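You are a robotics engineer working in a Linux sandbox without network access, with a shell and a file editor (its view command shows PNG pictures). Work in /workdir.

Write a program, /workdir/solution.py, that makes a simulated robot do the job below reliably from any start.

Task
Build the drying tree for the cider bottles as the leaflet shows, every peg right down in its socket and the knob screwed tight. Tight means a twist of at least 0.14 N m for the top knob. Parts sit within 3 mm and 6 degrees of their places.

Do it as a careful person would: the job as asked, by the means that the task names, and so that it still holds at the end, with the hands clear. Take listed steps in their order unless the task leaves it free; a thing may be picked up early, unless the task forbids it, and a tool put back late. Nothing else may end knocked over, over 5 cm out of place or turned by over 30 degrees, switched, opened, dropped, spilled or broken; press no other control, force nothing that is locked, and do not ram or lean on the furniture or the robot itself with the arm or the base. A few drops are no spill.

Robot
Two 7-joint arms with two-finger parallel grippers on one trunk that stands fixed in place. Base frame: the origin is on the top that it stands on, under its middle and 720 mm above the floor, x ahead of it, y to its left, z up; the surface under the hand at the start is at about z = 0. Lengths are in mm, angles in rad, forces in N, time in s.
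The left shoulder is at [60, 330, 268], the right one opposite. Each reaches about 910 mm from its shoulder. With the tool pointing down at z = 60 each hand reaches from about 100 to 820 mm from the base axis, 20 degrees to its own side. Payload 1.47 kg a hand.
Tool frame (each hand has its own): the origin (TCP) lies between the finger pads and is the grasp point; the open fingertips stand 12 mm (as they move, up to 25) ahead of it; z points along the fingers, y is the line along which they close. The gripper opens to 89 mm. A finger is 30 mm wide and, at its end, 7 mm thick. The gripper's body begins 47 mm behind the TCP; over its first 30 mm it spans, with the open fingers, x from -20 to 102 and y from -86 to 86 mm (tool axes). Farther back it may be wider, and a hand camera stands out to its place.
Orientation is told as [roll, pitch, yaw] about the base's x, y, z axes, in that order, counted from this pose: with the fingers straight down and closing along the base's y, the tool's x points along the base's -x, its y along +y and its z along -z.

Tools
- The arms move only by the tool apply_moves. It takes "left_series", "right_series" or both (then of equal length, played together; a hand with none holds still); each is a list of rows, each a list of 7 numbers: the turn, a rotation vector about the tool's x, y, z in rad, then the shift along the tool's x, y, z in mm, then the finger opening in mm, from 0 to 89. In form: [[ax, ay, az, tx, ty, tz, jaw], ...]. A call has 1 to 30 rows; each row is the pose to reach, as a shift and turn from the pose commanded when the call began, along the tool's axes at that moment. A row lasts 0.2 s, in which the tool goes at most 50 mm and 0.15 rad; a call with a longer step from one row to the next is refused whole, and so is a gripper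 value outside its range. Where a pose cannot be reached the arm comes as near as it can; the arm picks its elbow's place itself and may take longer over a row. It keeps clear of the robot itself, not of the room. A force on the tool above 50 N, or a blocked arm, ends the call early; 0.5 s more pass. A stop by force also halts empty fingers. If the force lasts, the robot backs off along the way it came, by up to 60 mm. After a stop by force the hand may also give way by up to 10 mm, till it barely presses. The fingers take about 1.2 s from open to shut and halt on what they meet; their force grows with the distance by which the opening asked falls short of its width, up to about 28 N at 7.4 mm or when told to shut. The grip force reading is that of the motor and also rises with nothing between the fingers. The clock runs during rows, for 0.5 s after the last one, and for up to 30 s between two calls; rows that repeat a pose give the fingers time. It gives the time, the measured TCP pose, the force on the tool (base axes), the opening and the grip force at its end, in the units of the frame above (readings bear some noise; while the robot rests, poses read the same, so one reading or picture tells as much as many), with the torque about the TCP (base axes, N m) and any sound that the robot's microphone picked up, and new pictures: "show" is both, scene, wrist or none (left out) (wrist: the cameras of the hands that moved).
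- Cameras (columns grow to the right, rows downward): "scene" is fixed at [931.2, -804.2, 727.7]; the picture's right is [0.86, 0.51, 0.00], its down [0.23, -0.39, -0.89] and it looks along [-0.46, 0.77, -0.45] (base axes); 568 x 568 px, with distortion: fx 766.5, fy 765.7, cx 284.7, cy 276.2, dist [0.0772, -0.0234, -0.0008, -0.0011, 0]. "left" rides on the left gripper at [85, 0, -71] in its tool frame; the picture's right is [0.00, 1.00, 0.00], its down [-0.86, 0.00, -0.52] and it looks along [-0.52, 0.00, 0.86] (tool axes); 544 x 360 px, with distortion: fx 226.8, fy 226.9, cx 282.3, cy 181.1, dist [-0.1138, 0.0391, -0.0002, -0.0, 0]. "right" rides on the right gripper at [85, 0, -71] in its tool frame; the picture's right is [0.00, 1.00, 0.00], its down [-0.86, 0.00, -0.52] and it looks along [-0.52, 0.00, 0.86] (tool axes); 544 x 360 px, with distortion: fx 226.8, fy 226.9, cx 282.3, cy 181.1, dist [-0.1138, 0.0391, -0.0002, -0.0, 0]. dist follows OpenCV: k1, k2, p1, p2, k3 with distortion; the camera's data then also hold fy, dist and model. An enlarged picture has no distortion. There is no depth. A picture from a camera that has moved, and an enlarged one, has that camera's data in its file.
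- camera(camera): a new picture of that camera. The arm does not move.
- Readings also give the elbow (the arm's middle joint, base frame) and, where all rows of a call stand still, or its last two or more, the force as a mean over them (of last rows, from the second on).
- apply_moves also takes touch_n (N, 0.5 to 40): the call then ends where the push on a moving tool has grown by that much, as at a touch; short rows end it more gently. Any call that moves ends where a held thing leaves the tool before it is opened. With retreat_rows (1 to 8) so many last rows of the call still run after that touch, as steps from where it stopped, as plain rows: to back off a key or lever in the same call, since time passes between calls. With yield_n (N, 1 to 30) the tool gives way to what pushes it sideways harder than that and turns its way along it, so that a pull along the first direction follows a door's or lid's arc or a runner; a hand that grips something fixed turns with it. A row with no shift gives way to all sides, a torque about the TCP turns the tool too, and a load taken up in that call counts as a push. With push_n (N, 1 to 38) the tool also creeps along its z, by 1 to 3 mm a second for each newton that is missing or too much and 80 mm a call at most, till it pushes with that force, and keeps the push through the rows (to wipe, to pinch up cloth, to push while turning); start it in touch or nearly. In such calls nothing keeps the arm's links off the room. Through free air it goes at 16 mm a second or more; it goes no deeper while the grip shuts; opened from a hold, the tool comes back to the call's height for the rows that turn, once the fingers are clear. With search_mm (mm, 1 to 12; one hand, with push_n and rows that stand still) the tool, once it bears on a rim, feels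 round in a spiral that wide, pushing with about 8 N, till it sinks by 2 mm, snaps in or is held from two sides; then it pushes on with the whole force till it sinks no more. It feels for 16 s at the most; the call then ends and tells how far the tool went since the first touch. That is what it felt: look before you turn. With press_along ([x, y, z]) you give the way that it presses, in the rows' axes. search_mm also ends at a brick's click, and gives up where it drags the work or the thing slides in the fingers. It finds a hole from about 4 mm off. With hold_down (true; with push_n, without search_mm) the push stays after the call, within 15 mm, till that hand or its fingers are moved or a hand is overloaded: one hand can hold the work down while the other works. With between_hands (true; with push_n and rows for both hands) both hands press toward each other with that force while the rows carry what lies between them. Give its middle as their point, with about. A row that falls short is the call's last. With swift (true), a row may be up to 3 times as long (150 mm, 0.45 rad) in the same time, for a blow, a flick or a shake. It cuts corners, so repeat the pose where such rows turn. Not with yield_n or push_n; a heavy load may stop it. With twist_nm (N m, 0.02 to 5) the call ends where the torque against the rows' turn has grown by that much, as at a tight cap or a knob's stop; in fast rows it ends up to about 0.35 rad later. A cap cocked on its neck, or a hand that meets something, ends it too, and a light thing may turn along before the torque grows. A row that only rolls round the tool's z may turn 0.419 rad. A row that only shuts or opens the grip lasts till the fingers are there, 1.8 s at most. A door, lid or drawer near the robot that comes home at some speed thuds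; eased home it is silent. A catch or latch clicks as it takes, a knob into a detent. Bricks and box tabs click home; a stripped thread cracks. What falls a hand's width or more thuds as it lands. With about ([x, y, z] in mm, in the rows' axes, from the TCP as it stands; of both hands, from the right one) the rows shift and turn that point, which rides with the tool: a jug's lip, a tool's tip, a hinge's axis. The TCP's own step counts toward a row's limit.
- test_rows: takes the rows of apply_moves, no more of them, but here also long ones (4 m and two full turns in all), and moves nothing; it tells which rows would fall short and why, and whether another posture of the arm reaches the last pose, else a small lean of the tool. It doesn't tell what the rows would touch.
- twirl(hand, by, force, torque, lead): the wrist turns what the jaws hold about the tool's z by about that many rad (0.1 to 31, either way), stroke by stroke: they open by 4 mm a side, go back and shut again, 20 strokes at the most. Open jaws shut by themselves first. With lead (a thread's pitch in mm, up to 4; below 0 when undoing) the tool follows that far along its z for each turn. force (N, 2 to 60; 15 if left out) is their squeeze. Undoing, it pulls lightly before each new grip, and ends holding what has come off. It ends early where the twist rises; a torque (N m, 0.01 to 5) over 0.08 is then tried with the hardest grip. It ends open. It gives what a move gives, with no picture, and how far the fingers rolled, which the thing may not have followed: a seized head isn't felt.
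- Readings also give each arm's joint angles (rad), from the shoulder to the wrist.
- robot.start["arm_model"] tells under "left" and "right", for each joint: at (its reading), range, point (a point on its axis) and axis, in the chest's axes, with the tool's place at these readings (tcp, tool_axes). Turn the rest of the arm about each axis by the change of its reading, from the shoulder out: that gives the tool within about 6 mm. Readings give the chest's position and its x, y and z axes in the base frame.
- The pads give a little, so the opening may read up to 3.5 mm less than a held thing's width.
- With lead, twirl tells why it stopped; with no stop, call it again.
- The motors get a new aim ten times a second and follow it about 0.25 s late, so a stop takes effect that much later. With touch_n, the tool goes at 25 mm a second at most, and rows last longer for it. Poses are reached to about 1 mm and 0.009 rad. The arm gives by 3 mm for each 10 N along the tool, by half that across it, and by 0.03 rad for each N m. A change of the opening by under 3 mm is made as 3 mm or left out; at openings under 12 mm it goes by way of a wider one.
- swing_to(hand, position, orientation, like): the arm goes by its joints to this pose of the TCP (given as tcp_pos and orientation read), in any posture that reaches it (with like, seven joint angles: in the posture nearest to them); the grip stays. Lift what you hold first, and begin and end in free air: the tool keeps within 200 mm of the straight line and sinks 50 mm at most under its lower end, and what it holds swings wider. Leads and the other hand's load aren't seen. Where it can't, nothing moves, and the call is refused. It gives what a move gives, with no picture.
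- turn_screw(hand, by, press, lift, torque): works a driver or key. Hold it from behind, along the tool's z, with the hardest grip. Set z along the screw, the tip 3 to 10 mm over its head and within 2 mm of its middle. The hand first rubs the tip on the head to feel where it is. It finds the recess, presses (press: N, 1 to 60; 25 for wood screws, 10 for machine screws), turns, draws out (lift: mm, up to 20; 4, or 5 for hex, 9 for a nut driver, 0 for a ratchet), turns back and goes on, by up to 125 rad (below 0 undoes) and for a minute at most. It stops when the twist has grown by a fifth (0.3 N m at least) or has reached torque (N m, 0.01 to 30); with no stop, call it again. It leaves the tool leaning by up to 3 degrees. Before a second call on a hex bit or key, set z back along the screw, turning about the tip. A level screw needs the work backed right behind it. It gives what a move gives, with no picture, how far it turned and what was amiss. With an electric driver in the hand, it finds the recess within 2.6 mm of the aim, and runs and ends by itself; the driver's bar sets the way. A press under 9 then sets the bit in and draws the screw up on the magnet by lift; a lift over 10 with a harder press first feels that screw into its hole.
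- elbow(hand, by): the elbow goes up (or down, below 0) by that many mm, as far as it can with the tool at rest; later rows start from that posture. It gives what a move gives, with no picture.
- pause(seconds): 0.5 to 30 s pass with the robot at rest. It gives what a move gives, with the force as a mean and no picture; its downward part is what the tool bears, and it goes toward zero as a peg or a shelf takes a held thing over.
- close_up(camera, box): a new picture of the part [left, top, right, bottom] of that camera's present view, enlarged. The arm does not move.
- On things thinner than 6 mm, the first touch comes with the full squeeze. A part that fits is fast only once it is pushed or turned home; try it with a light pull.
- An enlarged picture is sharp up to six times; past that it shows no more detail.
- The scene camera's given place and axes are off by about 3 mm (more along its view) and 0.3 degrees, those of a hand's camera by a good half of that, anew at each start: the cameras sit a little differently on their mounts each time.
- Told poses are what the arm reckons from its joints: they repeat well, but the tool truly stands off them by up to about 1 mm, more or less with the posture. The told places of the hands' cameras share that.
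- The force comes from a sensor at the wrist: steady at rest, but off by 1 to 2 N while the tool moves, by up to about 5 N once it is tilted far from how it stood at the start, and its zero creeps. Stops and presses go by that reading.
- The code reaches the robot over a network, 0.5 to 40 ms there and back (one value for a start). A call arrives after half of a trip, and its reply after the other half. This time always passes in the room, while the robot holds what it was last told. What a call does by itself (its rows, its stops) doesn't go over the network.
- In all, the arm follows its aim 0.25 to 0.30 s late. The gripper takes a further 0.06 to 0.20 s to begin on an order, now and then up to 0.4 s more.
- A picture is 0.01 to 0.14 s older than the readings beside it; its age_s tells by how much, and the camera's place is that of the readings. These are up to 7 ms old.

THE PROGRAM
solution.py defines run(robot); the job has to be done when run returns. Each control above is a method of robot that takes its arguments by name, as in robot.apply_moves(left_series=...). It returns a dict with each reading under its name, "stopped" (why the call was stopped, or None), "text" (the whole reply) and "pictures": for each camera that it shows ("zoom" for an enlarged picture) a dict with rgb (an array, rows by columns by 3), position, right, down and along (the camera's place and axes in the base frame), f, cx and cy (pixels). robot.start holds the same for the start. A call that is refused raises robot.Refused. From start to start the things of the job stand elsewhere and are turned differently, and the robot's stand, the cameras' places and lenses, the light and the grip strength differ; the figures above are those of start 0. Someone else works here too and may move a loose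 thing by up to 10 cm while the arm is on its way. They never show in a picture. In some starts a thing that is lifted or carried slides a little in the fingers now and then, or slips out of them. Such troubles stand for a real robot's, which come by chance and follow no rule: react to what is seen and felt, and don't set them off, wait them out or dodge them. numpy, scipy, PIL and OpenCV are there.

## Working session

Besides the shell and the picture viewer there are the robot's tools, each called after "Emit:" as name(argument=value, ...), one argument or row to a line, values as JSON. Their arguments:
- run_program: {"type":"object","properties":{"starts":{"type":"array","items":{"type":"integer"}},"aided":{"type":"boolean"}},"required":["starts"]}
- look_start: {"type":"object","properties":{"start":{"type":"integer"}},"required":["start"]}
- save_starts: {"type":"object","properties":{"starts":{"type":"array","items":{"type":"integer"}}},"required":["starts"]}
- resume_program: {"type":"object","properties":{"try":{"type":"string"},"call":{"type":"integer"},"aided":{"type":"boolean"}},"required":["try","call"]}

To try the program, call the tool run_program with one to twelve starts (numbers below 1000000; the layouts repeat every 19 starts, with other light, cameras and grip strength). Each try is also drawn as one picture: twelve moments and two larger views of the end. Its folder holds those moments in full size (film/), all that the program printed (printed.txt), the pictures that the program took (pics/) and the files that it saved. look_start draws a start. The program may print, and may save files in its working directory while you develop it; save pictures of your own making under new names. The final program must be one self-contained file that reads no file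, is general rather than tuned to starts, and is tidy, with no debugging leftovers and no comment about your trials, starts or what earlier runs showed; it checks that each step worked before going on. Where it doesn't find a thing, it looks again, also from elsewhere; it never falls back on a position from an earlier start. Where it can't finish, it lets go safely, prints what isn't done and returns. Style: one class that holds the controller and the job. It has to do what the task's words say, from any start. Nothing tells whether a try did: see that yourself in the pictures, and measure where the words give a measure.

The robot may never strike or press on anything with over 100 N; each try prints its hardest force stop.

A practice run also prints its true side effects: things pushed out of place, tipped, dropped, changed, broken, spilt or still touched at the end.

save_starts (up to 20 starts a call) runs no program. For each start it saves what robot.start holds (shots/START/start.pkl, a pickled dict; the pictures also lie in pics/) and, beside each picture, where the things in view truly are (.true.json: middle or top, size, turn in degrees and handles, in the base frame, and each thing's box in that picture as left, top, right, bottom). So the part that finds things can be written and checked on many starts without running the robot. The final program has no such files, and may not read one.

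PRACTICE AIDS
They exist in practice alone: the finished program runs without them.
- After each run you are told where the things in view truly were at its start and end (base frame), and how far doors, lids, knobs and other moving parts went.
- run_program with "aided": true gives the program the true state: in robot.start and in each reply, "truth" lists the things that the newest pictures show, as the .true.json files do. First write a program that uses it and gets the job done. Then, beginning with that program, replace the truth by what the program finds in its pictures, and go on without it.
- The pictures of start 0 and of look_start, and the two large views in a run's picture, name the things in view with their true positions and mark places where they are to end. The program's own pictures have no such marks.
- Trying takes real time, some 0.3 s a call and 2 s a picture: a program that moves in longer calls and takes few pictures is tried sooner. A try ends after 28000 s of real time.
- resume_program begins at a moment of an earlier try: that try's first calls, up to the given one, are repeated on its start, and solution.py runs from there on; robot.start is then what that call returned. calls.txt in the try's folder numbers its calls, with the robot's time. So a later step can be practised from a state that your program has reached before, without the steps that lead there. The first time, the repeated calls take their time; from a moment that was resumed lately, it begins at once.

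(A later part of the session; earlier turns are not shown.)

```bash
cd /workdir; wc -l src/*.py; cat src/a_head.py src/c_class.py
```

```text
  149 src/a_head.py
  370 src/b_shapes.py
  143 src/c_class.py
  147 src/c_kin.py
  121 src/d_move.py
  271 src/e_see.py
  420 src/f_job.py
    4 src/z_run.py
 1625 total
"""Builds the bottle drying tree: red tier, six pegs, green tier, knob, six more pegs.

Lengths are in mm and angles in rad. A pose is a 4 x 4 matrix in the base frame. Each part has its
origin in the middle of its foot and its z along its axis. Parts are found by their colour and
measured by fitting their edges in enlarged pictures; a held part is lined up with its seat by
measuring both with the same camera.
"""
from itertools import product

import cv2
import numpy as np
from scipy.optimize import linear_sum_assignment
from scipy.spatial.transform import Rotation

HANDS = ("left", "right")
X, Y, Z = np.eye(3)
DOWN = np.diag([-1.0, 1.0, -1.0])  # tool axes at orientation [0, 0, 0]
SIXTH = np.pi / 3
NO_WAY = 1e3  # the cost of what can't be reached

# The parts.
HUB_TOP, HEX_H, TIER_H, STUD_H = 50.0, 20.0, 115.0, 10.0
SOCKET_TILT, MOUTH_R, MOUTH_Z, SOCKET_DEPTH = np.radians(35), 45.85, 45.0, 28.0
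PEG_L, PEG_END_R = 120.0, 4.25
RACK_TOP = 29.0
RACK_HOLES = [(x, y, 6.0) for x in (-52, 0, 52) for y in (-26, 26)]
SPIGOT_PLAY = 0.06  # how far a tier can turn either way on its spigot
THREAD_PITCH = 1.5

# The hand as balls (x, y, z, radius) in the tool frame, without the fingers.
HAND_BALLS = [(0, y, z, r) for y in (-24, 24) for z, r in ((-72, 29), (-118, 36))] + [
    (92, 0, -82, 24), (58, 0, -108, 14), (-36, 0, -98, 25), (0, 0, -168, 48), (0, 0, -238, 50)]
FINGER_ENDS = [(-15, 0, 23), (15, 0, 23)]  # the corners of the fingers as they grip
PALM = 46.3  # from the TCP back to the gripper's body
REACH = 880.0  # from a shoulder to the farthest part on the table that can be taken
SELF_MARGIN = 13.0  # the least that the robot keeps between a hand and an arm
ARM_GIVE = 0.7  # at the most, in mm for each newton
COLUMN, UPPER_ARM, ELBOW, FOREARM, HAND = 6, 8, 11, 14, 21  # where an arm's column ends and its parts begin, in balls
# The robot's own mast and its clamp as capsules (end, end, radius).
MAST = [((0, 10, 100), (-165, 10, 700), 30), ((-165, 10, 700), (-150, 10, 830), 45),
        ((-110, 5, 105), (45, 5, 105), 28), ((0, 0, 0), (0, 0, 50), 58)]


# ---------------------------------------------------------------------- geometry

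def unit(v):
    v = np.asarray(v, float)
    return v / np.maximum(np.linalg.norm(v, axis=-1, keepdims=True), 1e-12)


def turn(rotvec):
    return Rotation.from_rotvec(rotvec).as_matrix()


def frame(at=(0, 0, 0), axes=np.eye(3)):
    pose = np.eye(4)
    pose[:3, :3], pose[:3, 3] = axes, at
    return pose


def upright(at, yaw):
    return frame(at, turn(Z * yaw))


def nudge(move):
    """The pose for a shift and a rotation vector."""
    return frame(move[:3], turn(move[3:]))


def place(pose, points):
    return np.asarray(points, float) @ pose[:3, :3].T + pose[:3, 3]


def inverse(pose):
    return frame(-pose[:3, :3].T @ pose[:3, 3], pose[:3, :3].T)


def shifted(pose, by):
    """The pose shifted along the base's axes."""
    return frame(pose[:3, 3] + by, pose[:3, :3])


def ahead(pose, mm):
    """The pose shifted along its own z."""
    return pose @ frame(Z * mm)


def rolled(pose, angle):
    """The pose turned about its own z."""
    return pose @ upright((0, 0, 0), angle)


def wrap(angle, period=2 * np.pi):
    return (angle + period / 2) % period - period / 2


def yaw_of(pose):
    return np.arctan2(pose[1, 0], pose[0, 0])


def tilt_of(pose):
    return np.arccos(np.clip(pose[2, 2], -1, 1))


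def distance(pose, other):
    return np.linalg.norm(pose[:3, 3] - other[:3, 3])


def lattice(*ranges):
    return np.stack(np.meshgrid(*ranges, indexing="ij"), -1).astype(float)


def gap_to_capsules(points, capsules):
    """Distance of each point from the nearest of the capsules (end, end, radius)."""
    if not capsules:
        return np.full(points.shape[:-1], 1e3)
    a, b, r = (np.array(column, np.float32) for column in zip(*capsules))
    flat, along = points.reshape(-1, 3).astype(np.float32), b - a
    length2 = (along ** 2).sum(1) + 1e-6
    reach = flat @ along.T - (a * along).sum(1)
    t = np.clip(reach / length2, 0, 1)
    to_a = (flat ** 2).sum(1)[:, None] - 2 * flat @ a.T + (a ** 2).sum(1)
    gaps = np.sqrt(np.maximum(to_a - t * (2 * reach - t * length2), 0)) - r
    return gaps.min(1).reshape(points.shape[:-1])


def hidden(points, eye, cylinders):
    """Which points lie behind one of the cylinders (end, end, radius), as seen from the eye."""
    a, b, r = (np.array(column, float) for column in zip(*cylinders))
    height, axis = np.linalg.norm(b - a, axis=1), unit(b - a)
    ray, start = unit(eye - points), points[:, None] - a
    start_z, ray_z = (start * axis).sum(2), ray @ axis.T + 1e-9
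    slope = np.maximum(1 - ray_z ** 2, 1e-9)
    half = (start * ray[:, None]).sum(2) - start_z * ray_z
    root2 = half ** 2 - slope * ((start ** 2).sum(2) - start_z ** 2 - r ** 2)
    root, ends = np.sqrt(np.maximum(root2, 0)), np.sort([-start_z / ray_z, (height - start_z) / ray_z], 0)
    enters = np.maximum(np.maximum((-half - root) / slope, ends[0]), 1.0)
    leaves = np.minimum(np.minimum((root - half) / slope, ends[1]), np.linalg.norm(eye - points, axis=1)[:, None])
    return ((root2 > 0) & (leaves > enters)).any(1)


def placed(pose, capsules):
    return [(place(pose, a), place(pose, b), r) for a, b, r in capsules]


def socket_seat(k):
    """Pose of a peg that is right down in socket k, in its tier's frame."""
    return ahead(upright((0, 0, 0), k * SIXTH) @ frame((MOUTH_R, 0, MOUTH_Z), turn(Y * SOCKET_TILT)), -SOCKET_DEPTH)


# ---------------------------------------------------------------------- grips

THINGS = ("dish", "red", "green", "knob", "rack 0", "rack 1")
PEGS = [f"peg {i}" for i in range(12)]
ROLLS = np.arange(12) * np.pi / 6
TILTS = (0.0, -0.3, 0.3, -0.6, 0.6, -0.8)  # between the tool and a part's axis, for when a straight grip is out of reach
# For each kind of part: the TCP's height on it, its width there and the opening to come with.
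GRIPS = {"red": (95, 42, 89), "green": (95, 42, 89), "knob": (33, 36.7, 70), "peg": (105, 12, 36)}
# For a fallen part: the tilt at which it lies still, and where it may be taken. That is by its column or, failing that,
# by a socket: the width there, the opening to come with, and poses on the part with z along what is gripped.
FALLEN = {"red": 2.0, "green": 1.92, "knob": np.pi / 2}
TIER_HANDLES = [(42, 64, [frame(Z * height) for height in (70, 85, 105)]),
                (19.5, 33, [ahead(socket_seat(k), SOCKET_DEPTH - 2) for k in range(6)])]
HANDLES = {"red": TIER_HANDLES, "green": TIER_HANDLES, "knob": [(36.7, 59, [frame(Z * 21)])]}
LEANS = np.linspace(-1.05, 1.05, 15)  # of the tool, from the vertical
# What each part goes on, and its pose there.
SEATS = {"red": ("dish", upright(Z * HUB_TOP, SIXTH / 2)), "green": ("red", upright(Z * TIER_H, SIXTH / 2)),
         "knob": ("green", frame(Z * TIER_H))}
# How far above its seat a part first meets what it goes on.
ENTRY = {"red": HEX_H, "green": HEX_H, "knob": STUD_H, "peg": SOCKET_DEPTH}
STROKE = 2.6  # of the wrist on the knob; a longer one would draw the elbow outward
KNOB_TORQUE = 0.22  # N m
# Where a hand looks when something is missing.
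SURVEY = [(250, -100, 0), (550, 250, 0), (300, 100, 0), (300, 600, 0), (500, -200, 0), (750, 450, 0), (650, 0, 0),
          (250, -450, 0)]
LOOKOUT = 390.0  # the height of the tool for that, over all that may stand or lie there
VANTAGES = [(-50, 0), (50, 0), (-20, -130), (-20, 130), (0, -260), (0, 260)]  # of the tool from what it looks at


def grip_on(name, tilt, roll=0.0):
    """Pose of the tool that grips a part, in the part's frame. The knob is taken by its flats."""
    return upright(Z * GRIPS[kind_of(name)][0], roll + np.pi / 12 * (name == "knob")) @ frame(axes=turn(Y * tilt) @ DOWN)


def fallen_grips(name, pose, handle):
    """Tool poses to grip a fallen part by a handle, with the fingers level and clear of the floor."""
    axis, at = (pose @ handle)[:3, 2:].T
    floor = max(0.0, place(pose, SHAPES[name]["body"])[:, 2].min())
    rolls = ROLLS if abs(axis[2]) > 0.99 else ROLLS[::3] if name == "knob" else ROLLS[::6]
    for roll, lean in product(rolls + np.arctan2(axis[1], axis[0]), LEANS):
        tool = ahead(frame(at, turn(Z * roll) @ turn(Y * lean) @ DOWN), -10)
        yield shifted(tool, Z * max(0.0, floor + 3 - place(tool, FINGER_ENDS)[:, 2].min()))


def wanted_grip(name, pose):
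    """The tool pose that comes nearest to a straight grip on a part that rests at this pose."""
    top = pose[:3, 2] + 0.01 * pose[:3, 0]
    axes = turn(Z * np.arctan2(top[1], top[0])) @ turn(Y * min(tilt_of(pose), LEANS[-1])) @ DOWN
    return ahead(frame(place(pose, Z * GRIPS[kind_of(name)][0]), axes), -15)


def grip_tilt(grip):
    """The tilt of a tool pose against the z of the frame that it is given in."""
    return np.arctan2(grip[2, 0], -grip[2, 2])


def poised(name, seat):
    """Pose of a part that is held ready over its seat, with room for it to have slid to the fingertips."""
    return shifted(ahead(seat, ENTRY[kind_of(name)] + 8), (38 if name in ("red", "green") else 26) * Z)


def palm_on_peg(tilt, roll):
    """Pose of the tool whose palm lies on a peg's top, in the peg's frame."""
    top = (PEG_L - GRIPS["peg"][0]) * np.cos(tilt) + PEG_END_R * abs(np.sin(tilt))
    return ahead(grip_on("peg", tilt, roll), PALM - top)


class BottleTree:
    """The controller and the job. A step that fails raises RuntimeError and is then tried afresh."""

    def __init__(self, robot):
        self.robot, self.state = robot, dict(robot.start)
        self.jaw = dict.fromkeys(HANDS, 89.0)
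        self.arms = {hand: self.read_arm(hand) for hand in HANDS}
        self.mount = {camera: np.eye(4) for camera in (*HANDS, "scene")}  # errors of the cameras' told poses
        self.calibrated = set()  # the cameras for which that is known
        self.lens = {hand: (self.view(hand, robot.start["pictures"][hand]), self.pose(hand)) for hand in HANDS}
        self.missing = list(THINGS)
        # Each part's holder (the table, a hand or another part) and its pose on that holder.
        self.parts = {name: ("table", frame(Z * -5000)) for name in self.missing}
        self.parts.update({peg: (f"rack {i // 6}", frame(RACK_HOLES[i % 6])) for i, peg in enumerate(PEGS)})
        self.ground = {}  # where each part was last seen on the table
        self.leaflet = []  # its hull, once it has been seen
        self.upset = False  # once something has fallen, a missing tier or knob may lie anyhow
        self.fallen = set()  # those that are not known to stand on the table
        self.circled = []  # where they have been looked for
        self.at_work = None
        self.width = self.opening = None  # of what that hand has reached for, and of the fingers as they came
        self.way_out = None  # the free pose from which the hand at work went in
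        self.shunned = []  # such poses from which something went wrong
        self.proud = None  # a peg in its socket that may not be right down yet
        self.parks = {hand: self.parking(hand) for hand in HANDS}
        self.dice = np.random.default_rng(0)

    # ------------------------------------------------------------------ where things are

    def where(self, name):
        if name == "table":
            return np.eye(4)
        if name in HANDS:
            return self.pose(name)
        holder, local = self.parts[name]
        return self.where(holder) @ local

    def note(self, name, pose, holder=None):
        holder = holder or self.parts[name][0]
        self.parts[name] = holder, inverse(self.where(holder)) @ pose

    def lowest(self, name):
        """The part at the bottom of the stack that this one is in."""
        holder = self.parts[name][0]
        return self.lowest(holder) if holder in self.parts else name

    def on(self, holder):
        return [name for name in self.parts if self.parts[name][0] == holder]

    def capsules(self, which, skip):
        """The hulls or the solids of all parts but those to skip."""
        return [capsule for name in self.parts if name not in skip
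                for capsule in placed(self.where(name), shape_of(name)[which])]

    def bench(self):
        """A pose between the racks, with its x across their line, toward the side where the tiers stood."""
        a, b, *tiers = (self.ground[name][:3, 3] * (1, 1, 0) for name in ("rack 0", "rack 1", "red", "green"))
        front = np.cross(Z, b - a)
        front *= np.sign(front @ (sum(tiers) - 2 * a))
        return upright((a + b) / 2, np.arctan2(front[1], front[0]))

    def clear_ground(self):
        """Strips of table, from the dish to the other parts, on which nothing unknown stands.

        For fallen parts more room is needed, so the bench's front, away from the leaflet, is then added.
        """
        if "dish" not in self.ground:
            return []
        dish = self.ground["dish"][:3, 3] * (1, 1, 0)
        strips = [(dish, dish, 130)] + [
            (dish, point * (1, 1, 0), 60) for name, pose in self.ground.items()
            for point in place(pose, RACK_HOLES if kind_of(name) == "rack" else [(0, 0, 0)])]
        if self.upset and all(name in self.ground for name in THINGS):
            strips += placed(self.bench(), [((220, -390, 0), (220, 390, 0), 220)])
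        return strips
```

```bash
cd /workdir; cat src/f_job.py
```

```text
    # ------------------------------------------------------------------ handling parts

    def lose(self, name, why="is not where it was"):
        """Has a part looked for again, together with what it stands on."""
        self.missing.append(self.lowest(name))
        raise RuntimeError(f"the {name} {why}")

    def distrust(self, name, why):
        """Gives up a part's pose. If it is held it will be set down; if not, it may lie anyhow."""
        self.upset = True
        if name in FALLEN:
            self.fallen.add(name)
        raise RuntimeError(f"the {name} {why}")

    def mislay(self, name, why):
        """Notes that a part is no longer with its holder."""
        self.note(name, upright(self.where(name)[:3, 3] * (1, 1, 0), 0.0), "table")
        if name in FALLEN:
            self.missing.append(name)
        self.distrust(name, why)

    def feels(self, hand):
        return abs(self.state[hand + "_grip_width"] - self.width) < 4 and self.state[hand + "_grasp_force"] > 8

    def check_load(self, hand):
        """Feels whether the fingers still have what they hold. A grip that seems weak is felt a second time."""
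        for name in self.on(hand):
            if not self.feels(hand):
                self.call("pause", seconds=0.6)
            if not self.feels(hand):
                self.way_out = shifted(self.pose(hand) if self.way_out is None else self.way_out, 70 * Z)
                self.mislay(name, f"slipped out of the {hand} hand")

    def holding(self, names):
        """The hand that holds one of these parts, and which; or None twice."""
        return next(((self.parts[name][0], name) for name in names if self.parts[name][0] in HANDS), (None, None))

    def pick_courses(self, name, pose, tilt):
        return [[ahead(pose, up) @ grip_on(name, tilt, roll) for up in (85, 0, 140)] for roll in ROLLS]

    def put_courses(self, name, seats, grip):
        rolls = (0, STROKE / 2, STROKE, STROKE / 2) if name == "knob" else (0,)
        return [[poised(name, seat) @ grip, *(rolled(seat @ grip, roll) for roll in rolls),
                 ahead(seat @ grip, -85)] for seat in seats]

    def efforts(self, hand, name, poses, putting):
        """For each pose and tilt: the cost of taking the part from there, or of putting it there."""
        courses = [course for pose in poses for tilt in TILTS for course in (
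            self.put_courses(name, [rolled(pose, roll) for roll in ROLLS], grip_on(name, tilt)) if putting
            else self.pick_courses(name, pose, tilt))]
        jaw, self.jaw[hand] = self.jaw[hand], GRIPS[kind_of(name)][2]
        cost = self.postures(hand, courses, name, alone=True)[1]
        self.jaw[hand] = jaw
        return cost.reshape(len(poses), len(TILTS), -1).min(2) + 5 * np.abs(TILTS)

    def choose(self, name, seat, hands=HANDS, most_tilt=1.0):
        """The hand and the tilt that suit both where a part is and where it goes."""
        cost = np.array([self.efforts(hand, name, [self.where(name)], False)[0]
                         + self.efforts(hand, name, [seat], True)[0] for hand in hands])
        cost += NO_WAY * (np.abs(TILTS) > most_tilt)
        if cost.min() >= NO_WAY:
            self.lose(name, "or its place is out of reach")
        hand, tilt = np.unravel_index(cost.argmin(), cost.shape)
        return hands[hand], TILTS[tilt]

    def better_hand(self, name, courses, jaw, extra=0.0):
        """The hand that suits the courses better. Its fingers are opened so wide."""
        jaws, self.jaw = self.jaw, dict.fromkeys(HANDS, jaw)
        cost = {hand: (self.postures(hand, courses, name, alone=True)[1] + extra).min() for hand in HANDS}
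        hand, self.jaw = min(HANDS, key=lambda hand: cost[hand] - (hand == self.at_work)), jaws
        self.set_jaw(hand, jaw)
        return hand

    def reach_for(self, hand, name, courses):
        """Brings the open fingers round a part. It is measured on the way down, in case it has been moved."""
        _, self.width, self.opening = GRIPS[kind_of(name)]
        self.set_jaw(hand, self.opening)
        grip = inverse(self.where(name)) @ courses[self.approach(hand, courses, name)][1]
        for up in (85, 45):
            self.move(hand, ahead(self.where(name), up) @ grip)
            if not self.sight(hand, name):
                self.lose(name)
        self.move(hand, ahead(self.where(name), 40) @ grip, settle=0)
        self.move(hand, self.where(name) @ grip, pace=5, touch_n=6)

    def grasp(self, hand, name, point):
        """Shuts the fingers on a part at this point of it."""
        if abs(self.set_jaw(hand, 0) - self.width) > 3:
            self.lose(name)
        held = inverse(self.pose(hand)) @ self.where(name)
        self.parts[name] = hand, shifted(held, -Y * place(held, point))

    def fetch(self, name, hand, tilt):
        """Picks a standing part up, no higher than it needs to come free."""
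        self.reach_for(hand, name, self.pick_courses(name, self.where(name), tilt))
        self.grasp(hand, name, Z * GRIPS[kind_of(name)][0])
        self.move(hand, shifted(self.pose(hand), 35 * self.where(name)[:3, 2]), pace=10, settle=0)
        if name in PEGS:
            self.move(hand, shifted(self.pose(hand), 105 * Z))

    def free_grips(self, name, handles):
        """Handles of a fallen part and tool poses for them that leave room for the hand and the shutting fingers."""
        pose, balls = self.where(name), np.array(HAND_BALLS)
        own, everything = placed(pose, SHAPES[name]["hull"]), self.capsules("hull", [])
        sides = np.outer((-1, 1), np.linspace(self.width, self.opening, 3) / 2 + 7).ravel()
        fingers = lattice((-15, 0, 15), sides, (-5, 10, 23)).reshape(-1, 3)
        return [(handle, tool) for handle in handles for tool in fallen_grips(name, pose, handle)
                if (gap_to_capsules(place(tool, balls[:, :3]), own) > balls[:, 3] - 3).all()
                and gap_to_capsules(place(tool, fingers), everything).min() > 0]

    def pick_up(self, name):
        """Picks a fallen part up, leaning the hand toward the part's top as far as there is room."""
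        for self.width, self.opening, handles in HANDLES[name]:
            grips = self.free_grips(name, handles)
            courses = [[ahead(tool, -85), tool] for _, tool in grips]
            extra = np.array([30 * (np.pi - tilt_of(inverse(self.where(name)) @ tool)) for _, tool in grips])
            hand = grips and self.better_hand(name, courses, self.opening, extra)
            if hand and self.postures(hand, courses, name, alone=True)[1].min() < NO_WAY:
                break
        else:
            raise RuntimeError(f"there is no room to pick the {name} up")
        handle, tool = grips[self.approach(hand, courses, name, extra)]
        self.move(hand, ahead(tool, -45), settle=0)
        if self.line(hand, tool, pace=5, touch_n=5):
            self.lose(name)
        self.grasp(hand, name, handle[:3, 3])
        lifted = shifted(self.pose(hand), 25 * Z)
        self.move(hand, lifted, pace=10)
        ways = [[shifted(lifted, way * mm) for mm in (35, 70, 110)] for way in (Z, -lifted[:3, 2])]
        self.move(hand, min(ways, key=lambda way: self.postures(hand, [[stop] for stop in way])[1].sum())[-1])

    def take(self, name, seat):
        """Gets a tier or the knob into a hand, held as its seat needs. Returns that hand."""
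        most_tilt = 1.0
        for _ in range(16):
            hand = self.holding([name])[0]
            if not hand and name in self.fallen:
                self.pick_up(name)
            elif not hand:
                self.fetch(name, *self.choose(name, seat, HANDS, most_tilt))
            elif name in self.fallen or name == "knob" and abs(grip_tilt(inverse(self.parts[name][1]))) > 0.1:
                self.set_down(hand, name)
                most_tilt = 0.0 if name == "knob" else 1.0
                if name in self.fallen:
                    self.missing.append(name)
                    self.find([hand])
            else:
                return hand
        raise RuntimeError(f"can't get a good hold of the {name}")

    def carry(self, hand, name, pose):
        self.move(hand, pose @ inverse(self.parts[name][1]))

    def bring(self, hand, name, base, seats):
        """Lines the held part up just over one of the seats on the base, and returns that seat."""
        entry = ENTRY[kind_of(name)]
        for _ in range(3):
            last = self.where(base)
            courses = self.put_courses(name, [last @ seat for seat in seats], inverse(self.parts[name][1]))
            seat = seats[self.approach(hand, courses, name)]
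            for _ in range(3):
                self.carry(hand, name, poised(name, self.where(base) @ seat))
                view = self.zoom(hand, [name, base], 10)
                if not self.measure_load(view, hand) and name in FALLEN:
                    self.distrust(name, "hangs askew in the fingers")
                if not self.measure(view, base) or distance(last, self.where(base)) > 12:
                    break
                if distance(self.where(name), poised(name, self.where(base) @ seat)) < 3:
                    self.carry(hand, name, ahead(self.where(base) @ seat, entry + 8))
                    return self.where(base) @ seat
            self.inspect(hand, base)
        raise RuntimeError(f"can't line up the {name} with the {base}")

    def push_down(self, hand, seat, grip, push):
        """Goes down a seat's axis till the hand pushes so hard. Returns how far short of the seat that is."""
        self.line(hand, ahead(seat, -3 - ARM_GIVE * push) @ grip, pace=2, touch_n=push)
        return (inverse(seat @ grip) @ self.pose(hand))[2, 3] / grip[2, 2]

    def lower(self, hand, name, seat, push):
        return self.push_down(hand, seat, inverse(self.parts[name][1]), push)

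    def insert(self, hand, name, seat, push):
        """Lowers the held part, feeling round for the way in if it lands on the rim. Returns how short it stays."""
        rim, short = ENTRY[kind_of(name)] - 5, self.lower(hand, name, seat, push)
        if short > rim:
            self.line(hand, self.pose(hand), push_n=10, search_mm=4, press_along=(-self.parts[name][1][:3, 2]).tolist())
            short = (inverse(seat) @ self.where(name))[2, 3]
        return short

    def release(self, hand, name, holder, pose):
        """Lets go of a part that sits at this pose and draws the hand back."""
        self.note(name, pose, holder)
        self.set_jaw(hand, self.opening)
        self.move(hand, ahead(self.pose(hand), -85))

    def free_seats(self, name, rest):
        """Poses on known clear ground, away from the other parts, for a part that is tilted as in rest."""
        dish, others, seats = self.where("dish")[:3, 3] * (1, 1, 0), self.capsules("hull", [name]), []
        for pose, share, roll in product(self.ground.values(), (0.6, 0.8, 1.0), ROLLS):
            spot = dish + share * (pose[:3, 3] * (1, 1, 0) - dish)
            points = place(upright((0, 0, 0), roll) @ rest, shape_of(name)["body"])
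            at = spot - (*points.mean(0)[:2], points[:, 2].min())
            if np.linalg.norm(spot - dish) > 140 and gap_to_capsules(points + at, others).min() > 18:
                seats.append(upright(at, roll) @ rest)
        return seats

    def set_down(self, hand, name):
        """Stands the held part where it can be taken well, or lays it there if it is held too badly for that."""
        grip, rests = inverse(self.parts[name][1]), [np.eye(4)]
        if name in self.fallen:
            rests += sorted((frame(axes=turn(Y * lean) @ DOWN @ grip[:3, :3].T) for lean in LEANS),
                            key=lambda rest: abs(tilt_of(rest) - FALLEN[name]))
        for rest in rests:
            seats = self.free_seats(name, rest)
            courses = [[shifted(seat, 85 * Z) @ grip, seat @ grip, ahead(seat @ grip, -85)] for seat in seats]
            if seats and self.postures(hand, courses, name, alone=True)[1].min() < NO_WAY:
                break
        else:
            raise RuntimeError(f"there is no room to set the {name} down")
        regrips = [[ahead(wanted_grip(name, seat), -back) for back in (110, 0)] for seat in seats]
        effort = np.minimum(self.postures(hand, regrips, name, alone=True)[1], 100)
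        seat = seats[self.approach(hand, courses, name, effort)]
        self.carry(hand, name, shifted(seat, 48 * Z))
        self.line(hand, shifted(seat, -8 * Z) @ grip, pace=2, touch_n=4)
        self.release(hand, name, "table", seat)

    def check_down(self, hand, name):
        """Looks whether a tier or the knob is right down on its base."""
        seen = self.measure(self.zoom(hand, [name]), name, 6) or self.overlook(hand, name)
        if not seen or abs(self.where(name)[2, 3] - self.standing(name)[2, 3]) > 2.5:
            self.mislay(name, "is not right down")

    # ------------------------------------------------------------------ the job

    def get_ready(self):
        for hand in HANDS:
            self.find_leaflet()
            if hand not in self.calibrated:
                self.calibrate(hand)
        self.find_leaflet()
        self.inspect("right", "dish")

    def put_tier(self, name):
        """Sets a tier on its spigot."""
        base, seat = SEATS[name]
        if self.parts[name][0] != base:
            hand = self.take(name, self.where(base) @ seat)
            seat = self.bring(hand, name, base, [rolled(seat, k * SIXTH) for k in range(6)])
            if not -6 < self.insert(hand, name, seat, 10) < 4:
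                self.distrust(name, "does not go on its spigot")
            self.release(hand, name, base, seat)
        self.check_down(self.at_work, name)

    def put_pegs(self, tier):
        while self.proud or self.free_sockets(tier):
            if self.proud:
                self.press_home(self.proud, tier)
            else:
                self.put_peg(tier)

    def free_sockets(self, tier):
        taken = [self.parts[peg][1] for peg in self.on(tier) if peg in PEGS]
        return [k for k in range(6) if all(distance(socket_seat(k), peg) > 10 for peg in taken)]

    def next_peg(self, tier):
        """Shares the loose pegs out to the free sockets. Returns the hardest job on this tier: peg, socket, hand."""
        pegs = self.on("rack 0") + self.on("rack 1")
        sockets = [(name, k) for name in ("red", "green") for k in self.free_sockets(name)]
        if len(pegs) < len(sockets):
            raise RuntimeError("a peg has been dropped")
        taking = np.array([[self.efforts(hand, peg, [self.where(peg)], False)[0] for peg in pegs] for hand in HANDS])
        parts, putting = dict(self.parts), []
        for name, k in sockets:
            if name != tier:
                self.parts.update(green=SEATS["green"], knob=SEATS["knob"])
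            putting.append([self.efforts(hand, pegs[0], [self.where(name) @ socket_seat(k)], True)[0] for hand in HANDS])
        self.parts = parts
        cost = (taking[:, :, None] + np.swapaxes(putting, 0, 1)[:, None]).min(3)
        cost[HANDS.index(self.at_work)] -= 0.5
        pairs = [(i, j) for i, j in zip(*linear_sum_assignment(cost.min(0))) if sockets[j][0] == tier]
        i, j = max(pairs, key=lambda pair: cost[(slice(None), *pair)].min())
        return pegs[i], sockets[j][1], HANDS[cost[:, i, j].argmin()]

    def put_peg(self, tier):
        """Pushes a peg into a socket as hard as the fingers can without its sliding in them."""
        hand, peg = self.holding(PEGS)
        sockets = self.free_sockets(tier)
        if not hand:
            peg, k, hand = self.next_peg(tier)
            self.fetch(peg, *self.choose(peg, self.where(tier) @ socket_seat(k), [hand]))
            sockets = [k]
        seat = self.bring(hand, peg, tier, [rolled(socket_seat(k), roll) for k in sockets for roll in ROLLS])
        short = self.insert(hand, peg, seat, 16)
        if not -8 < short < SOCKET_DEPTH - 5:
            raise RuntimeError(f"the {peg} does not go into its socket")
        self.proud = peg
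        self.release(hand, peg, tier, seat)
        if -2.5 < short < 1.0 and self.sits(hand, peg):
            self.proud = None

    def press_home(self, peg, tier):
        """Presses on a peg's top with the palm, and feels how far it still stands out."""
        palms = [palm_on_peg(tilt, roll) for tilt in TILTS for roll in ROLLS]
        seat, extra = self.where(peg), 5 * np.abs(np.repeat(TILTS, len(ROLLS)))
        courses = [[ahead(ahead(seat, 25) @ palm, -70), ahead(seat, 25) @ palm, seat @ palm] for palm in palms]
        hand = self.better_hand(peg, courses, GRIPS["peg"][2], extra)
        palm = palms[self.approach(hand, courses, peg, extra)]
        if not self.sight(hand, tier):
            self.lose(tier)
        seat = self.where(peg)
        for push in (28, 38):
            self.move(hand, ahead(seat, 25) @ palm)
            short = self.push_down(hand, seat, palm, push)
            self.move(hand, shifted(self.pose(hand), 30 * seat[:3, 2]))
            if short < 1.5:
                break
        self.move(hand, self.way_out)
        if not -6 < short < 2.5:
            raise RuntimeError(f"the {peg} is not right down in its socket")
        self.proud = None

    def put_knob(self):
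        """Screws the knob onto the green tier's stud."""
        seat = SEATS["knob"][1]
        if self.parts["knob"][0] == "green":
            hand = self.at_work
            self.reach_for(hand, "knob", self.put_courses(
                "knob", [rolled(self.where("knob"), roll) for roll in ROLLS], grip_on("knob", 0.0)))
        else:
            hand = self.take("knob", self.where("green") @ seat)
            self.lower(hand, "knob", self.bring(hand, "knob", "green", [rolled(seat, roll) for roll in ROLLS]), 4)
            self.note("knob", self.where("knob"), "green")
        self.tighten(hand)
        self.release(hand, "knob", "green", self.where("green") @ seat)
        self.check_down(hand, "knob")

    def tighten(self, hand):
        """Turns the knob stroke by stroke, following it down its thread, till it takes the full twist."""
        start, left = self.pose(hand), self.parts["knob"][1][2, 3] - TIER_H
        for strokes in range(1, 25):
            reply = self.call("twirl", hand=hand, by=STROKE, force=20, torque=KNOB_TORQUE, lead=THREAD_PITCH)
            self.jaw[hand] = reply[hand + "_grip_width"]
            if "torque asked" in reply["text"]:
                return
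            self.move(hand, ahead(start, min(strokes * STROKE / (2 * np.pi) * THREAD_PITCH, left)))
        raise RuntimeError("the knob does not get tight")

    def twist_of(self, tier):
        """How far a tier is turned from its place in the tree."""
        return wrap(yaw_of(self.where(tier)) - yaw_of(self.where("dish")) - SIXTH / 2 * (tier == "red"), SIXTH)

    def centre_tiers(self):
        """Turns the tiers to the middle of their play. The green one takes the red one along."""
        for _ in range(3):
            courses = [[ahead(rolled(self.where("green"), roll), TIER_H + up) @ frame(axes=DOWN) for up in (85, 1)]
                       for roll in ROLLS]
            hand = self.better_hand("green", courses, GRIPS["green"][2])
            self.approach(hand, courses, "green")
            if not (self.sight(hand, "red") and self.sight(hand, "green")):
                self.lose("green")
            red = self.twist_of("red")
            if max(abs(red), abs(self.twist_of("green"))) < 0.035:
                return
            self.reach_for(hand, "green", courses)
            self.set_jaw(hand, 0)
            middle = rolled(self.pose(hand), self.twist_of("green"))
            if abs(red) > 0.02:
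                self.line(hand, rolled(middle, np.sign(red) * SPIGOT_PLAY))
            self.line(hand, middle)
            self.release(hand, "green", "red", rolled(self.where("green"), -self.twist_of("green")))

    def back_out(self):
        """Takes the hand at work back to where it went in."""
        hand = self.at_work
        if self.way_out is not None:
            self.shunned.append(self.way_out)
            if not self.on(hand) and not self.jaw[hand]:
                self.set_jaw(hand, min(89.0, self.state[hand + "_grip_width"] + 24))
            self.line(hand, self.way_out, pace=15)

    def attempt(self, step, *arguments):
        """Does a step, trying afresh after a setback. Says whether it is done."""
        for tried in range(8):
            try:
                if tried:
                    self.back_out()
                self.find([self.at_work] if self.at_work else HANDS)
                step(*arguments)
                return True
            except (RuntimeError, self.robot.Refused) as setback:
                print("Setback:", setback)
        return False

    def clear_hands(self):
        """Sets down what may still be held and parks the hand at work."""
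        for hand in HANDS:
            for name in self.on(hand):
                self.set_down(hand, name)
        if self.at_work:
            self.make_way(self.at_work, [])

    def give_up(self):
        for step in (self.back_out, self.clear_hands):
            try:
                step()
            except (RuntimeError, self.robot.Refused) as setback:
                print("Setback:", setback)

    def build(self):
        steps = [("finding the parts", self.get_ready), ("the red tier", self.put_tier, "red"),
                 ("the red tier's pegs", self.put_pegs, "red"), ("the green tier", self.put_tier, "green"),
                 ("the knob", self.put_knob), ("the green tier's pegs", self.put_pegs, "green"),
                 ("centring the tiers", self.centre_tiers), ("parking the hands", self.clear_hands)]
        for i, (_, *step) in enumerate(steps):
            if not self.attempt(*step):
                self.give_up()
                print("Not done:", ", ".join(step[0] for step in steps[i:]))
                return
        print("The tree is built.")
```

```bash
cd /workdir; cat src/c_kin.py src/d_move.py src/z_run.py
```

```text
    # ------------------------------------------------------------------ arm model

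    def read_arm(self, hand):
        """Joint axes and a hull of balls for one arm, in the base frame at its first readings."""
        model = self.robot.start["arm_model"][hand]
        chest = frame(self.state["chest position"], np.array(self.state["chest axes"]).T)
        point, axis = place(chest, model["point"]), unit(np.array(model["axis"]) @ chest[:3, :3].T)
        tool = chest @ frame(model["tcp"], Rotation.from_matrix(np.transpose(model["tool_axes"])).as_matrix())
        shoulder, elbow, wrist, side = point[0], point[3], point[5], np.sign(axis[0, 2])
        bend, bulge = wrist + axis[4] * ((elbow - wrist) @ axis[4]), shoulder + 60 * side * axis[1]
        chains = [(0, shoulder * (1, 1, 0), shoulder, 50, 6),
                  (2, bulge, bulge + 0.3 * (point[2] - shoulder), 52, 2),
                  (3, (shoulder + point[2]) / 2, point[2], 54, 3),
                  (3, elbow - 55 * axis[3], elbow + 55 * axis[3], 52, 3),
                  (4, bend, (bend + 3 * wrist) / 4, 50, 5),
                  (5, wrist - 30 * axis[5], wrist + 30 * axis[5], 50, 2)]
        balls = [(link, p, r) for link, a, b, r, n in chains for p in np.linspace(a, b, n)]
        return dict(at=np.array(model["at"]), limits=np.array(model["range"]), point=point, axis=axis,
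                    tool=tool, side=side, link=np.array([b[0] for b in balls]),
                    centre=np.array([b[1] for b in balls]), radius=np.array([b[2] for b in balls], float))

    def links(self, hand, joints):
        """For n postures: how each link has moved from the model's posture, n x 8 x 4 x 4."""
        arm = self.arms[hand]
        angles = np.atleast_2d(joints) - arm["at"]
        moved = np.tile(np.eye(4), (len(angles), 8, 1, 1))
        for i in range(7):
            step = np.tile(np.eye(4), (len(angles), 1, 1))
            step[:, :3, :3] = turn(angles[:, i, None] * arm["axis"][i])
            step[:, :3, 3] = arm["point"][i] - step[:, :3, :3] @ arm["point"][i]
            moved[:, i + 1] = moved[:, i] @ step
        return moved

    def tool_at(self, hand, joints):
        return self.links(hand, joints)[:, 7] @ self.arms[hand]["tool"]

    def solve(self, hand, poses, joints, rounds=25):
        """Postures near the given ones that reach the poses, and which of them do."""
        arm, joints = self.arms[hand], np.array(joints, float)
        for _ in range(rounds):
            moved = self.links(hand, joints)
            tool = moved[:, 7] @ arm["tool"]
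            spin = Rotation.from_matrix(poses[:, :3, :3] @ tool[:, :3, :3].transpose(0, 2, 1)).as_rotvec()
            miss = np.hstack([(poses[:, :3, 3] - tool[:, :3, 3]) / 300, spin])
            axis = np.einsum("nkij,kj->nki", moved[:, :7, :3, :3], arm["axis"])
            point = np.einsum("nkij,kj->nki", moved[:, :7, :3, :3], arm["point"]) + moved[:, :7, :3, 3]
            jacobian = np.concatenate([np.cross(axis, tool[:, None, :3, 3] - point) / 300, axis], 2)
            inner = jacobian.transpose(0, 2, 1) @ jacobian + 2e-3 * np.eye(6)
            step = (jacobian @ np.linalg.solve(inner, miss[..., None]))[..., 0]
            joints += step / np.maximum(1, np.abs(step).max(1, keepdims=True) / 0.5)
            joints[:, :6] = np.clip(joints[:, :6], *arm["limits"][:6].T)
        return joints, np.linalg.norm(miss, axis=1) < 3e-3

    def hull(self, hand, joints, loaded=True):
        """Centres (n x m x 3) and radii of the balls round the arm, the hand, its fingers and its load."""
        arm, jaw, moved = self.arms[hand], self.jaw[hand], self.links(hand, joints)
        load = [capsule for name in self.on(hand) if loaded
                for capsule in placed(self.parts[name][1], shape_of(name)["hull"])]
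        if self.on(hand):
            jaw = self.state[hand + "_grip_width"]
        carried = np.array(HAND_BALLS + [ball for side in (-1, 1) for ball in (
            (0, side * (46 + 0.3 * jaw), -35 - 0.3 * jaw, 15), (0, side * (16 + jaw / 2), -22, 18),
            (-8, side * (6 + jaw / 2), 14 - jaw / 8, 12), (8, side * (6 + jaw / 2), 14 - jaw / 8, 12))] + [
            (*p, r + 2) for a, b, r in load for p in np.linspace(a, b, int(np.linalg.norm(b - a) / 22) + 2)], float)
        moved = moved[:, np.r_[arm["link"], np.full(len(carried), 7)]]
        centre = np.vstack([arm["centre"], place(arm["tool"], carried[:, :3])])
        return (np.einsum("nkij,kj->nki", moved[..., :3, :3], centre) + moved[..., :3, 3],
                np.r_[arm["radius"], carried[:, 3]])

    def balls(self, hand, joints=None):
        """The hull of an arm as capsules."""
        centres, radii = self.hull(hand, self.joints(hand) if joints is None else joints)
        return [(p, p, r) for centre in centres for p, r in zip(centre, radii)]

    def parking(self, hand):
        """Postures of an arm that is parked high on its own side, with its shoulder turned in several ways."""
        arm, swivels = self.arms[hand], np.array([0, -1, 1, -2, 2, 2.6, -2.6])
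        bearing = -arm["side"] * np.pi / 4
        pose = frame(arm["point"][0] * (1, 1, 0) + turn(Z * bearing) @ (340, 0, 420), turn(Z * (bearing + np.pi)) @ DOWN)
        joints = np.tile([0, -0.3, 0, 1.9, 0, 1.6, 0], (len(swivels), 1))
        joints[:, 0], joints[:, 2] = arm["side"] * bearing + swivels, -swivels
        joints, reached = self.solve(hand, np.tile(pose, (len(swivels), 1, 1)), joints)
        centre, radius = self.hull(hand, joints, False)
        room = (gap_to_capsules(centre, MAST + self.leaflet) - radius)[:, COLUMN:].min(1)
        return joints[reached & (room >= min(20, room.max()))]

    def clearance(self, hand, joints, working=None, alone=False):
        """Least room round the arm in each posture.

        The part it is working on doesn't count, and the fingers then need less room. Alone, the other
        arm is taken to be parked in the way that suits best.
        """
        centre, radius = self.hull(hand, joints, not working)
        other = HANDS[hand == "left"]

        def room_from(capsules, first):
            return (gap_to_capsules(centre[:, first:], capsules) - radius[first:]).min(1)

        arms = [self.balls(other, park)[:FOREARM] for park in self.parks[other]] if alone else [self.balls(other)]
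        apart = np.max([room_from(arm, COLUMN) for arm in arms], 0) - SELF_MARGIN
        folded = np.linalg.norm(centre[:, HAND:, None] - centre[:, None, :ELBOW], axis=3) - radius[:ELBOW]
        folded = (folded.min(2) - radius[HAND:]).min(1) - SELF_MARGIN
        above = self.room_over_table(centre) - radius
        room = gap_to_capsules(centre[:, ELBOW:], self.capsules("hull", [working, *self.on(hand)])) - radius[ELBOW:]
        room = np.minimum(room, above[:, ELBOW:])
        if working:
            room[:, HAND + len(HAND_BALLS) - ELBOW:] *= 3
        return np.min([apart, folded, room.min(1), 3 * (above[:, UPPER_ARM:ELBOW].min(1) + 10),
                       room_from(MAST + self.leaflet, COLUMN)], 0)

    def room_over_table(self, points):
        """Room above the table. Away from the parts, where the leaflet may lean, it counts as filled."""
        height, aside = points[..., 2], gap_to_capsules(points * (1, 1, 0), self.clear_ground())
        return np.minimum(height, np.maximum(height - 280, 0.5 * height - 0.87 * aside + 25))

    def strain(self, hand, joints):
        """Cost of postures: near a limit, with a straight wrist or elbow, or with the elbow swung out."""
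        arm = self.arms[hand]
        spare = np.minimum(joints - arm["limits"][:, 0], arm["limits"][:, 1] - joints)
        cost = (np.maximum(0, 0.6 - spare) ** 2).sum(1) * 12 + NO_WAY * (spare.min(1) < 0.1)
        cost += 12 * np.maximum(0, 0.6 - joints[:, 5]) ** 2 + 12 * np.maximum(0, 0.8 - joints[:, 3]) ** 2
        return cost + 0.4 * joints[:, 2] ** 2 + 0.3 * joints[:, 4] ** 2 + 0.05 * joints[:, 6] ** 2

    def postures(self, hand, courses, working=None, alone=False):
        """For each course (a few poses passed in turn): its best postures and their cost."""
        arm, courses = self.arms[hand], np.array(courses)
        swivels = (-0.9, -0.4, 0, 0.4, 0.9)
        poses = np.repeat(courses, len(swivels), 0)
        wrist = poses[:, 0, :3, 3] - 240 * poses[:, 0, :3, 2] - arm["point"][0]
        bearing, swivel = np.arctan2(wrist[:, 1], wrist[:, 0]), np.tile(swivels, len(courses))
        joints = np.tile([0, 0, 0, 1.7, 0, 1.3, 0], (len(poses), 1))
        joints[:, 0], joints[:, 2] = arm["side"] * (bearing + swivel), -arm["side"] * swivel
        joints[:, 6] = wrap(arm["side"] * (bearing - np.arctan2(poses[:, 0, 1, 0], poses[:, 0, 0, 0])))
        cost, passed = np.zeros(len(poses)), []
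        for i in range(poses.shape[1]):
            joints, reached = self.solve(hand, poses[:, i], joints, 10 if i else 20)
            if i == 0:
                joints[:, 6] = wrap(joints[:, 6])
            room = self.clearance(hand, joints, working if i else None, alone)
            cramped = (np.maximum(0, 45 - room) / 20) ** 2 + (np.clip(18 - room, 0, 18) / 4) ** 2
            cost = np.maximum(cost, self.strain(hand, joints) + cramped + NO_WAY * (~reached | (room < 4)))
            passed.append(joints)
        for pose in self.shunned:
            cost += 30 * (np.linalg.norm((poses[:, 0] - pose) * (1, 1, 1, 0.005), axis=(1, 2)) < 0.25)
        best = np.arange(len(courses)) * len(swivels) + cost.reshape(-1, len(swivels)).argmin(1)
        return np.stack(passed, 1)[best], cost[best]

    # ------------------------------------------------------------------ moving

    def call(self, control, **arguments):
        reply = getattr(self.robot, control)(**arguments)
        self.state.update(reply)
        return reply

    def pose(self, hand):
        axes = Rotation.from_euler("xyz", self.state[hand + "_orientation"]).as_matrix() @ DOWN
        return frame(self.state[hand + "_tcp_pos"], axes)

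    def joints(self, hand):
        return np.array(self.state[hand + "_joint angles"])

    def line(self, hand, goal, pace=30.0, settle=1, **options):
        """Goes straight to the goal at pace mm a row. Returns why it stopped early, or None."""
        step = inverse(self.pose(hand)) @ goal
        shift, spin = step[:3, 3], Rotation.from_matrix(step[:3, :3]).as_rotvec()
        count = int(np.clip(np.ceil(max(np.linalg.norm(shift) / pace, np.linalg.norm(spin) / 0.12)), 1, 30 - settle))
        shares = [*np.arange(1, count + 1) / count] + [1.0] * settle
        rows = [[*(share * spin).tolist(), *(share * shift).tolist(), float(self.jaw[hand])] for share in shares]
        stopped = self.call("apply_moves", **{hand + "_series": rows}, **options)["stopped"]
        self.check_load(hand)
        return stopped

    def move(self, hand, goal, **options):
        """A straight move that has to get there. An arm that had given under a load takes a second go."""
        stopped = self.line(hand, goal, **options)
        if not stopped and distance(self.pose(hand), goal) > 2.5:
            stopped = self.line(hand, goal, **options)
        if stopped or distance(self.pose(hand), goal) > 8:
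            raise RuntimeError(f"the {hand} hand did not get through ({stopped or 'out of reach'})")

    def set_jaw(self, hand, opening):
        """Opens or shuts the fingers and returns their opening."""
        self.jaw[hand] = opening
        self.call("apply_moves", **{hand + "_series": [[0.0] * 6 + [float(opening)]] * 2})
        return self.state[hand + "_grip_width"]

    def route(self, hand, goal):
        """Postures to pass on a short, low way to the goal posture with room all along it, or None."""
        start, limits = self.joints(hand), self.arms[hand]["limits"]
        ends = self.clearance(hand, np.array([start, goal]))
        shares = np.linspace(0, 1, 13)[:, None]

        def flaws(routes):
            legs = routes[:, :-1, None] * (1 - shares) + routes[:, 1:, None] * shares
            ways = legs.reshape(len(routes), -1, 7)
            room = self.clearance(hand, ways.reshape(-1, 7)).reshape(ways.shape[:2])
            gone = np.cumsum(np.linalg.norm(np.diff(ways, axis=1, prepend=ways[:, :1]), axis=2), 1)
            wanted = np.minimum(35, np.minimum(ends[0] - 4 + 25 * gone, ends[1] - 4 + 25 * (gone[:, -1:] - gone)))
            return np.maximum(0, wanted - room).max(1) + 0.5 * gone[:, -1], (wanted - room).max(1)

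        def raised(joints, heights):
            tools = np.array([shifted(self.tool_at(hand, joints)[0], up * Z) for up in heights])
            return [joints, *self.solve(hand, tools, np.tile(joints, (len(tools), 1)), 8)[0]]

        vias = product(raised(start, (40, 80, 120, 160, 200, 250)), raised(goal, (50, 120)))
        routes, best_cost = np.array([[start, *pair, goal] for pair in vias]), np.inf
        for _ in range(10):
            cost, lack = flaws(routes)
            if cost.min() < best_cost:
                best, best_cost, best_lack = routes[cost.argmin()], cost.min(), lack[cost.argmin()]
            if best_lack <= 0:
                break
            routes = np.repeat(best[None], 24, 0)
            spread = self.dice.uniform(0.1, 1, (24, 1, 1)) * (0.4, 0.4, 0.2, 0.4, 0.3, 0.4, 0.5)
            routes[:, 1:3] += spread * (self.dice.normal(size=(24, 1, 7)) + 0.6 * self.dice.normal(size=(24, 2, 7)))
            routes[:, 1:3] = np.clip(routes[:, 1:3], limits[:, 0] + 0.15, limits[:, 1] - 0.15)
        return [via for via in best[1:3] if (via != start).any() and (via != goal).any()] if best_lack < 12 else None

    def swing(self, hand, goal, joints, splits=3):
        """Goes by the joints to a posture; a way that the robot finds too curved is taken in halves."""
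        angles = Rotation.from_matrix(goal[:3, :3] @ DOWN).as_euler("xyz")
        try:
            stopped = self.call("swing_to", hand=hand, position=goal[:3, 3].tolist(), orientation=angles.tolist(),
                                like=joints.tolist())["stopped"]
        except self.robot.Refused as refusal:
            if not splits:
                raise RuntimeError(f"the {hand} arm can't swing there ({refusal})") from refusal
            half = (self.joints(hand) + joints) / 2
            self.swing(hand, self.tool_at(hand, half)[0], half, splits - 1)
            self.swing(hand, goal, joints, splits - 1)
        else:
            self.check_load(hand)
            if stopped:
                raise RuntimeError(f"the {hand} arm was stopped ({stopped})")

    def travel(self, hand, courses, joints, cost):
        """Takes the hand through free air to the start of the cheapest course it finds a way to."""
        cost = cost + 0.1 * np.linalg.norm(joints[:, 0] - self.joints(hand), axis=1)
        for i in np.argsort(cost)[:4]:
            route = self.route(hand, joints[i, 0]) if cost[i] < NO_WAY else None
            if route is not None:
                for via in route:
                    self.swing(hand, self.tool_at(hand, via)[0], via)
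                self.swing(hand, courses[i][0], joints[i, 0])
                return i
        raise RuntimeError(f"the {hand} arm finds no free way")

    def make_way(self, hand, others):
        """Parks an arm, with its shoulder turned clear of the other arm's balls."""
        parks = self.parks[hand]
        centre, radius = self.hull(hand, np.vstack([parks, self.joints(hand)]))
        room = np.minimum((gap_to_capsules(centre, others) - radius)[:, COLUMN:].min(1), 55)
        if self.at_work == hand or room[-1] < room.max() - 5:
            cost = 2 * abs(parks[:, 2]) - room[:-1] + 2 * NO_WAY * (self.clearance(hand, parks) < 20)
            self.travel(hand, self.tool_at(hand, parks)[:, None], parks[:, None], cost)

    def approach(self, hand, courses, working=None, extra=0.0):
        """Takes the hand to the start of the best of the courses and returns which that is."""
        joints, cost = self.postures(hand, courses, working, alone=True)
        if cost.min() < NO_WAY:
            self.way_out = None
            self.make_way(HANDS[hand == "left"], self.balls(hand, joints[(cost + extra).argmin()]))
            self.at_work = hand
            joints, cost = self.postures(hand, courses, working)
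        chosen = self.travel(hand, courses, joints, cost + extra)
        self.way_out = courses[chosen][0]
        return chosen


def run(robot):
    BottleTree(robot).build()
```

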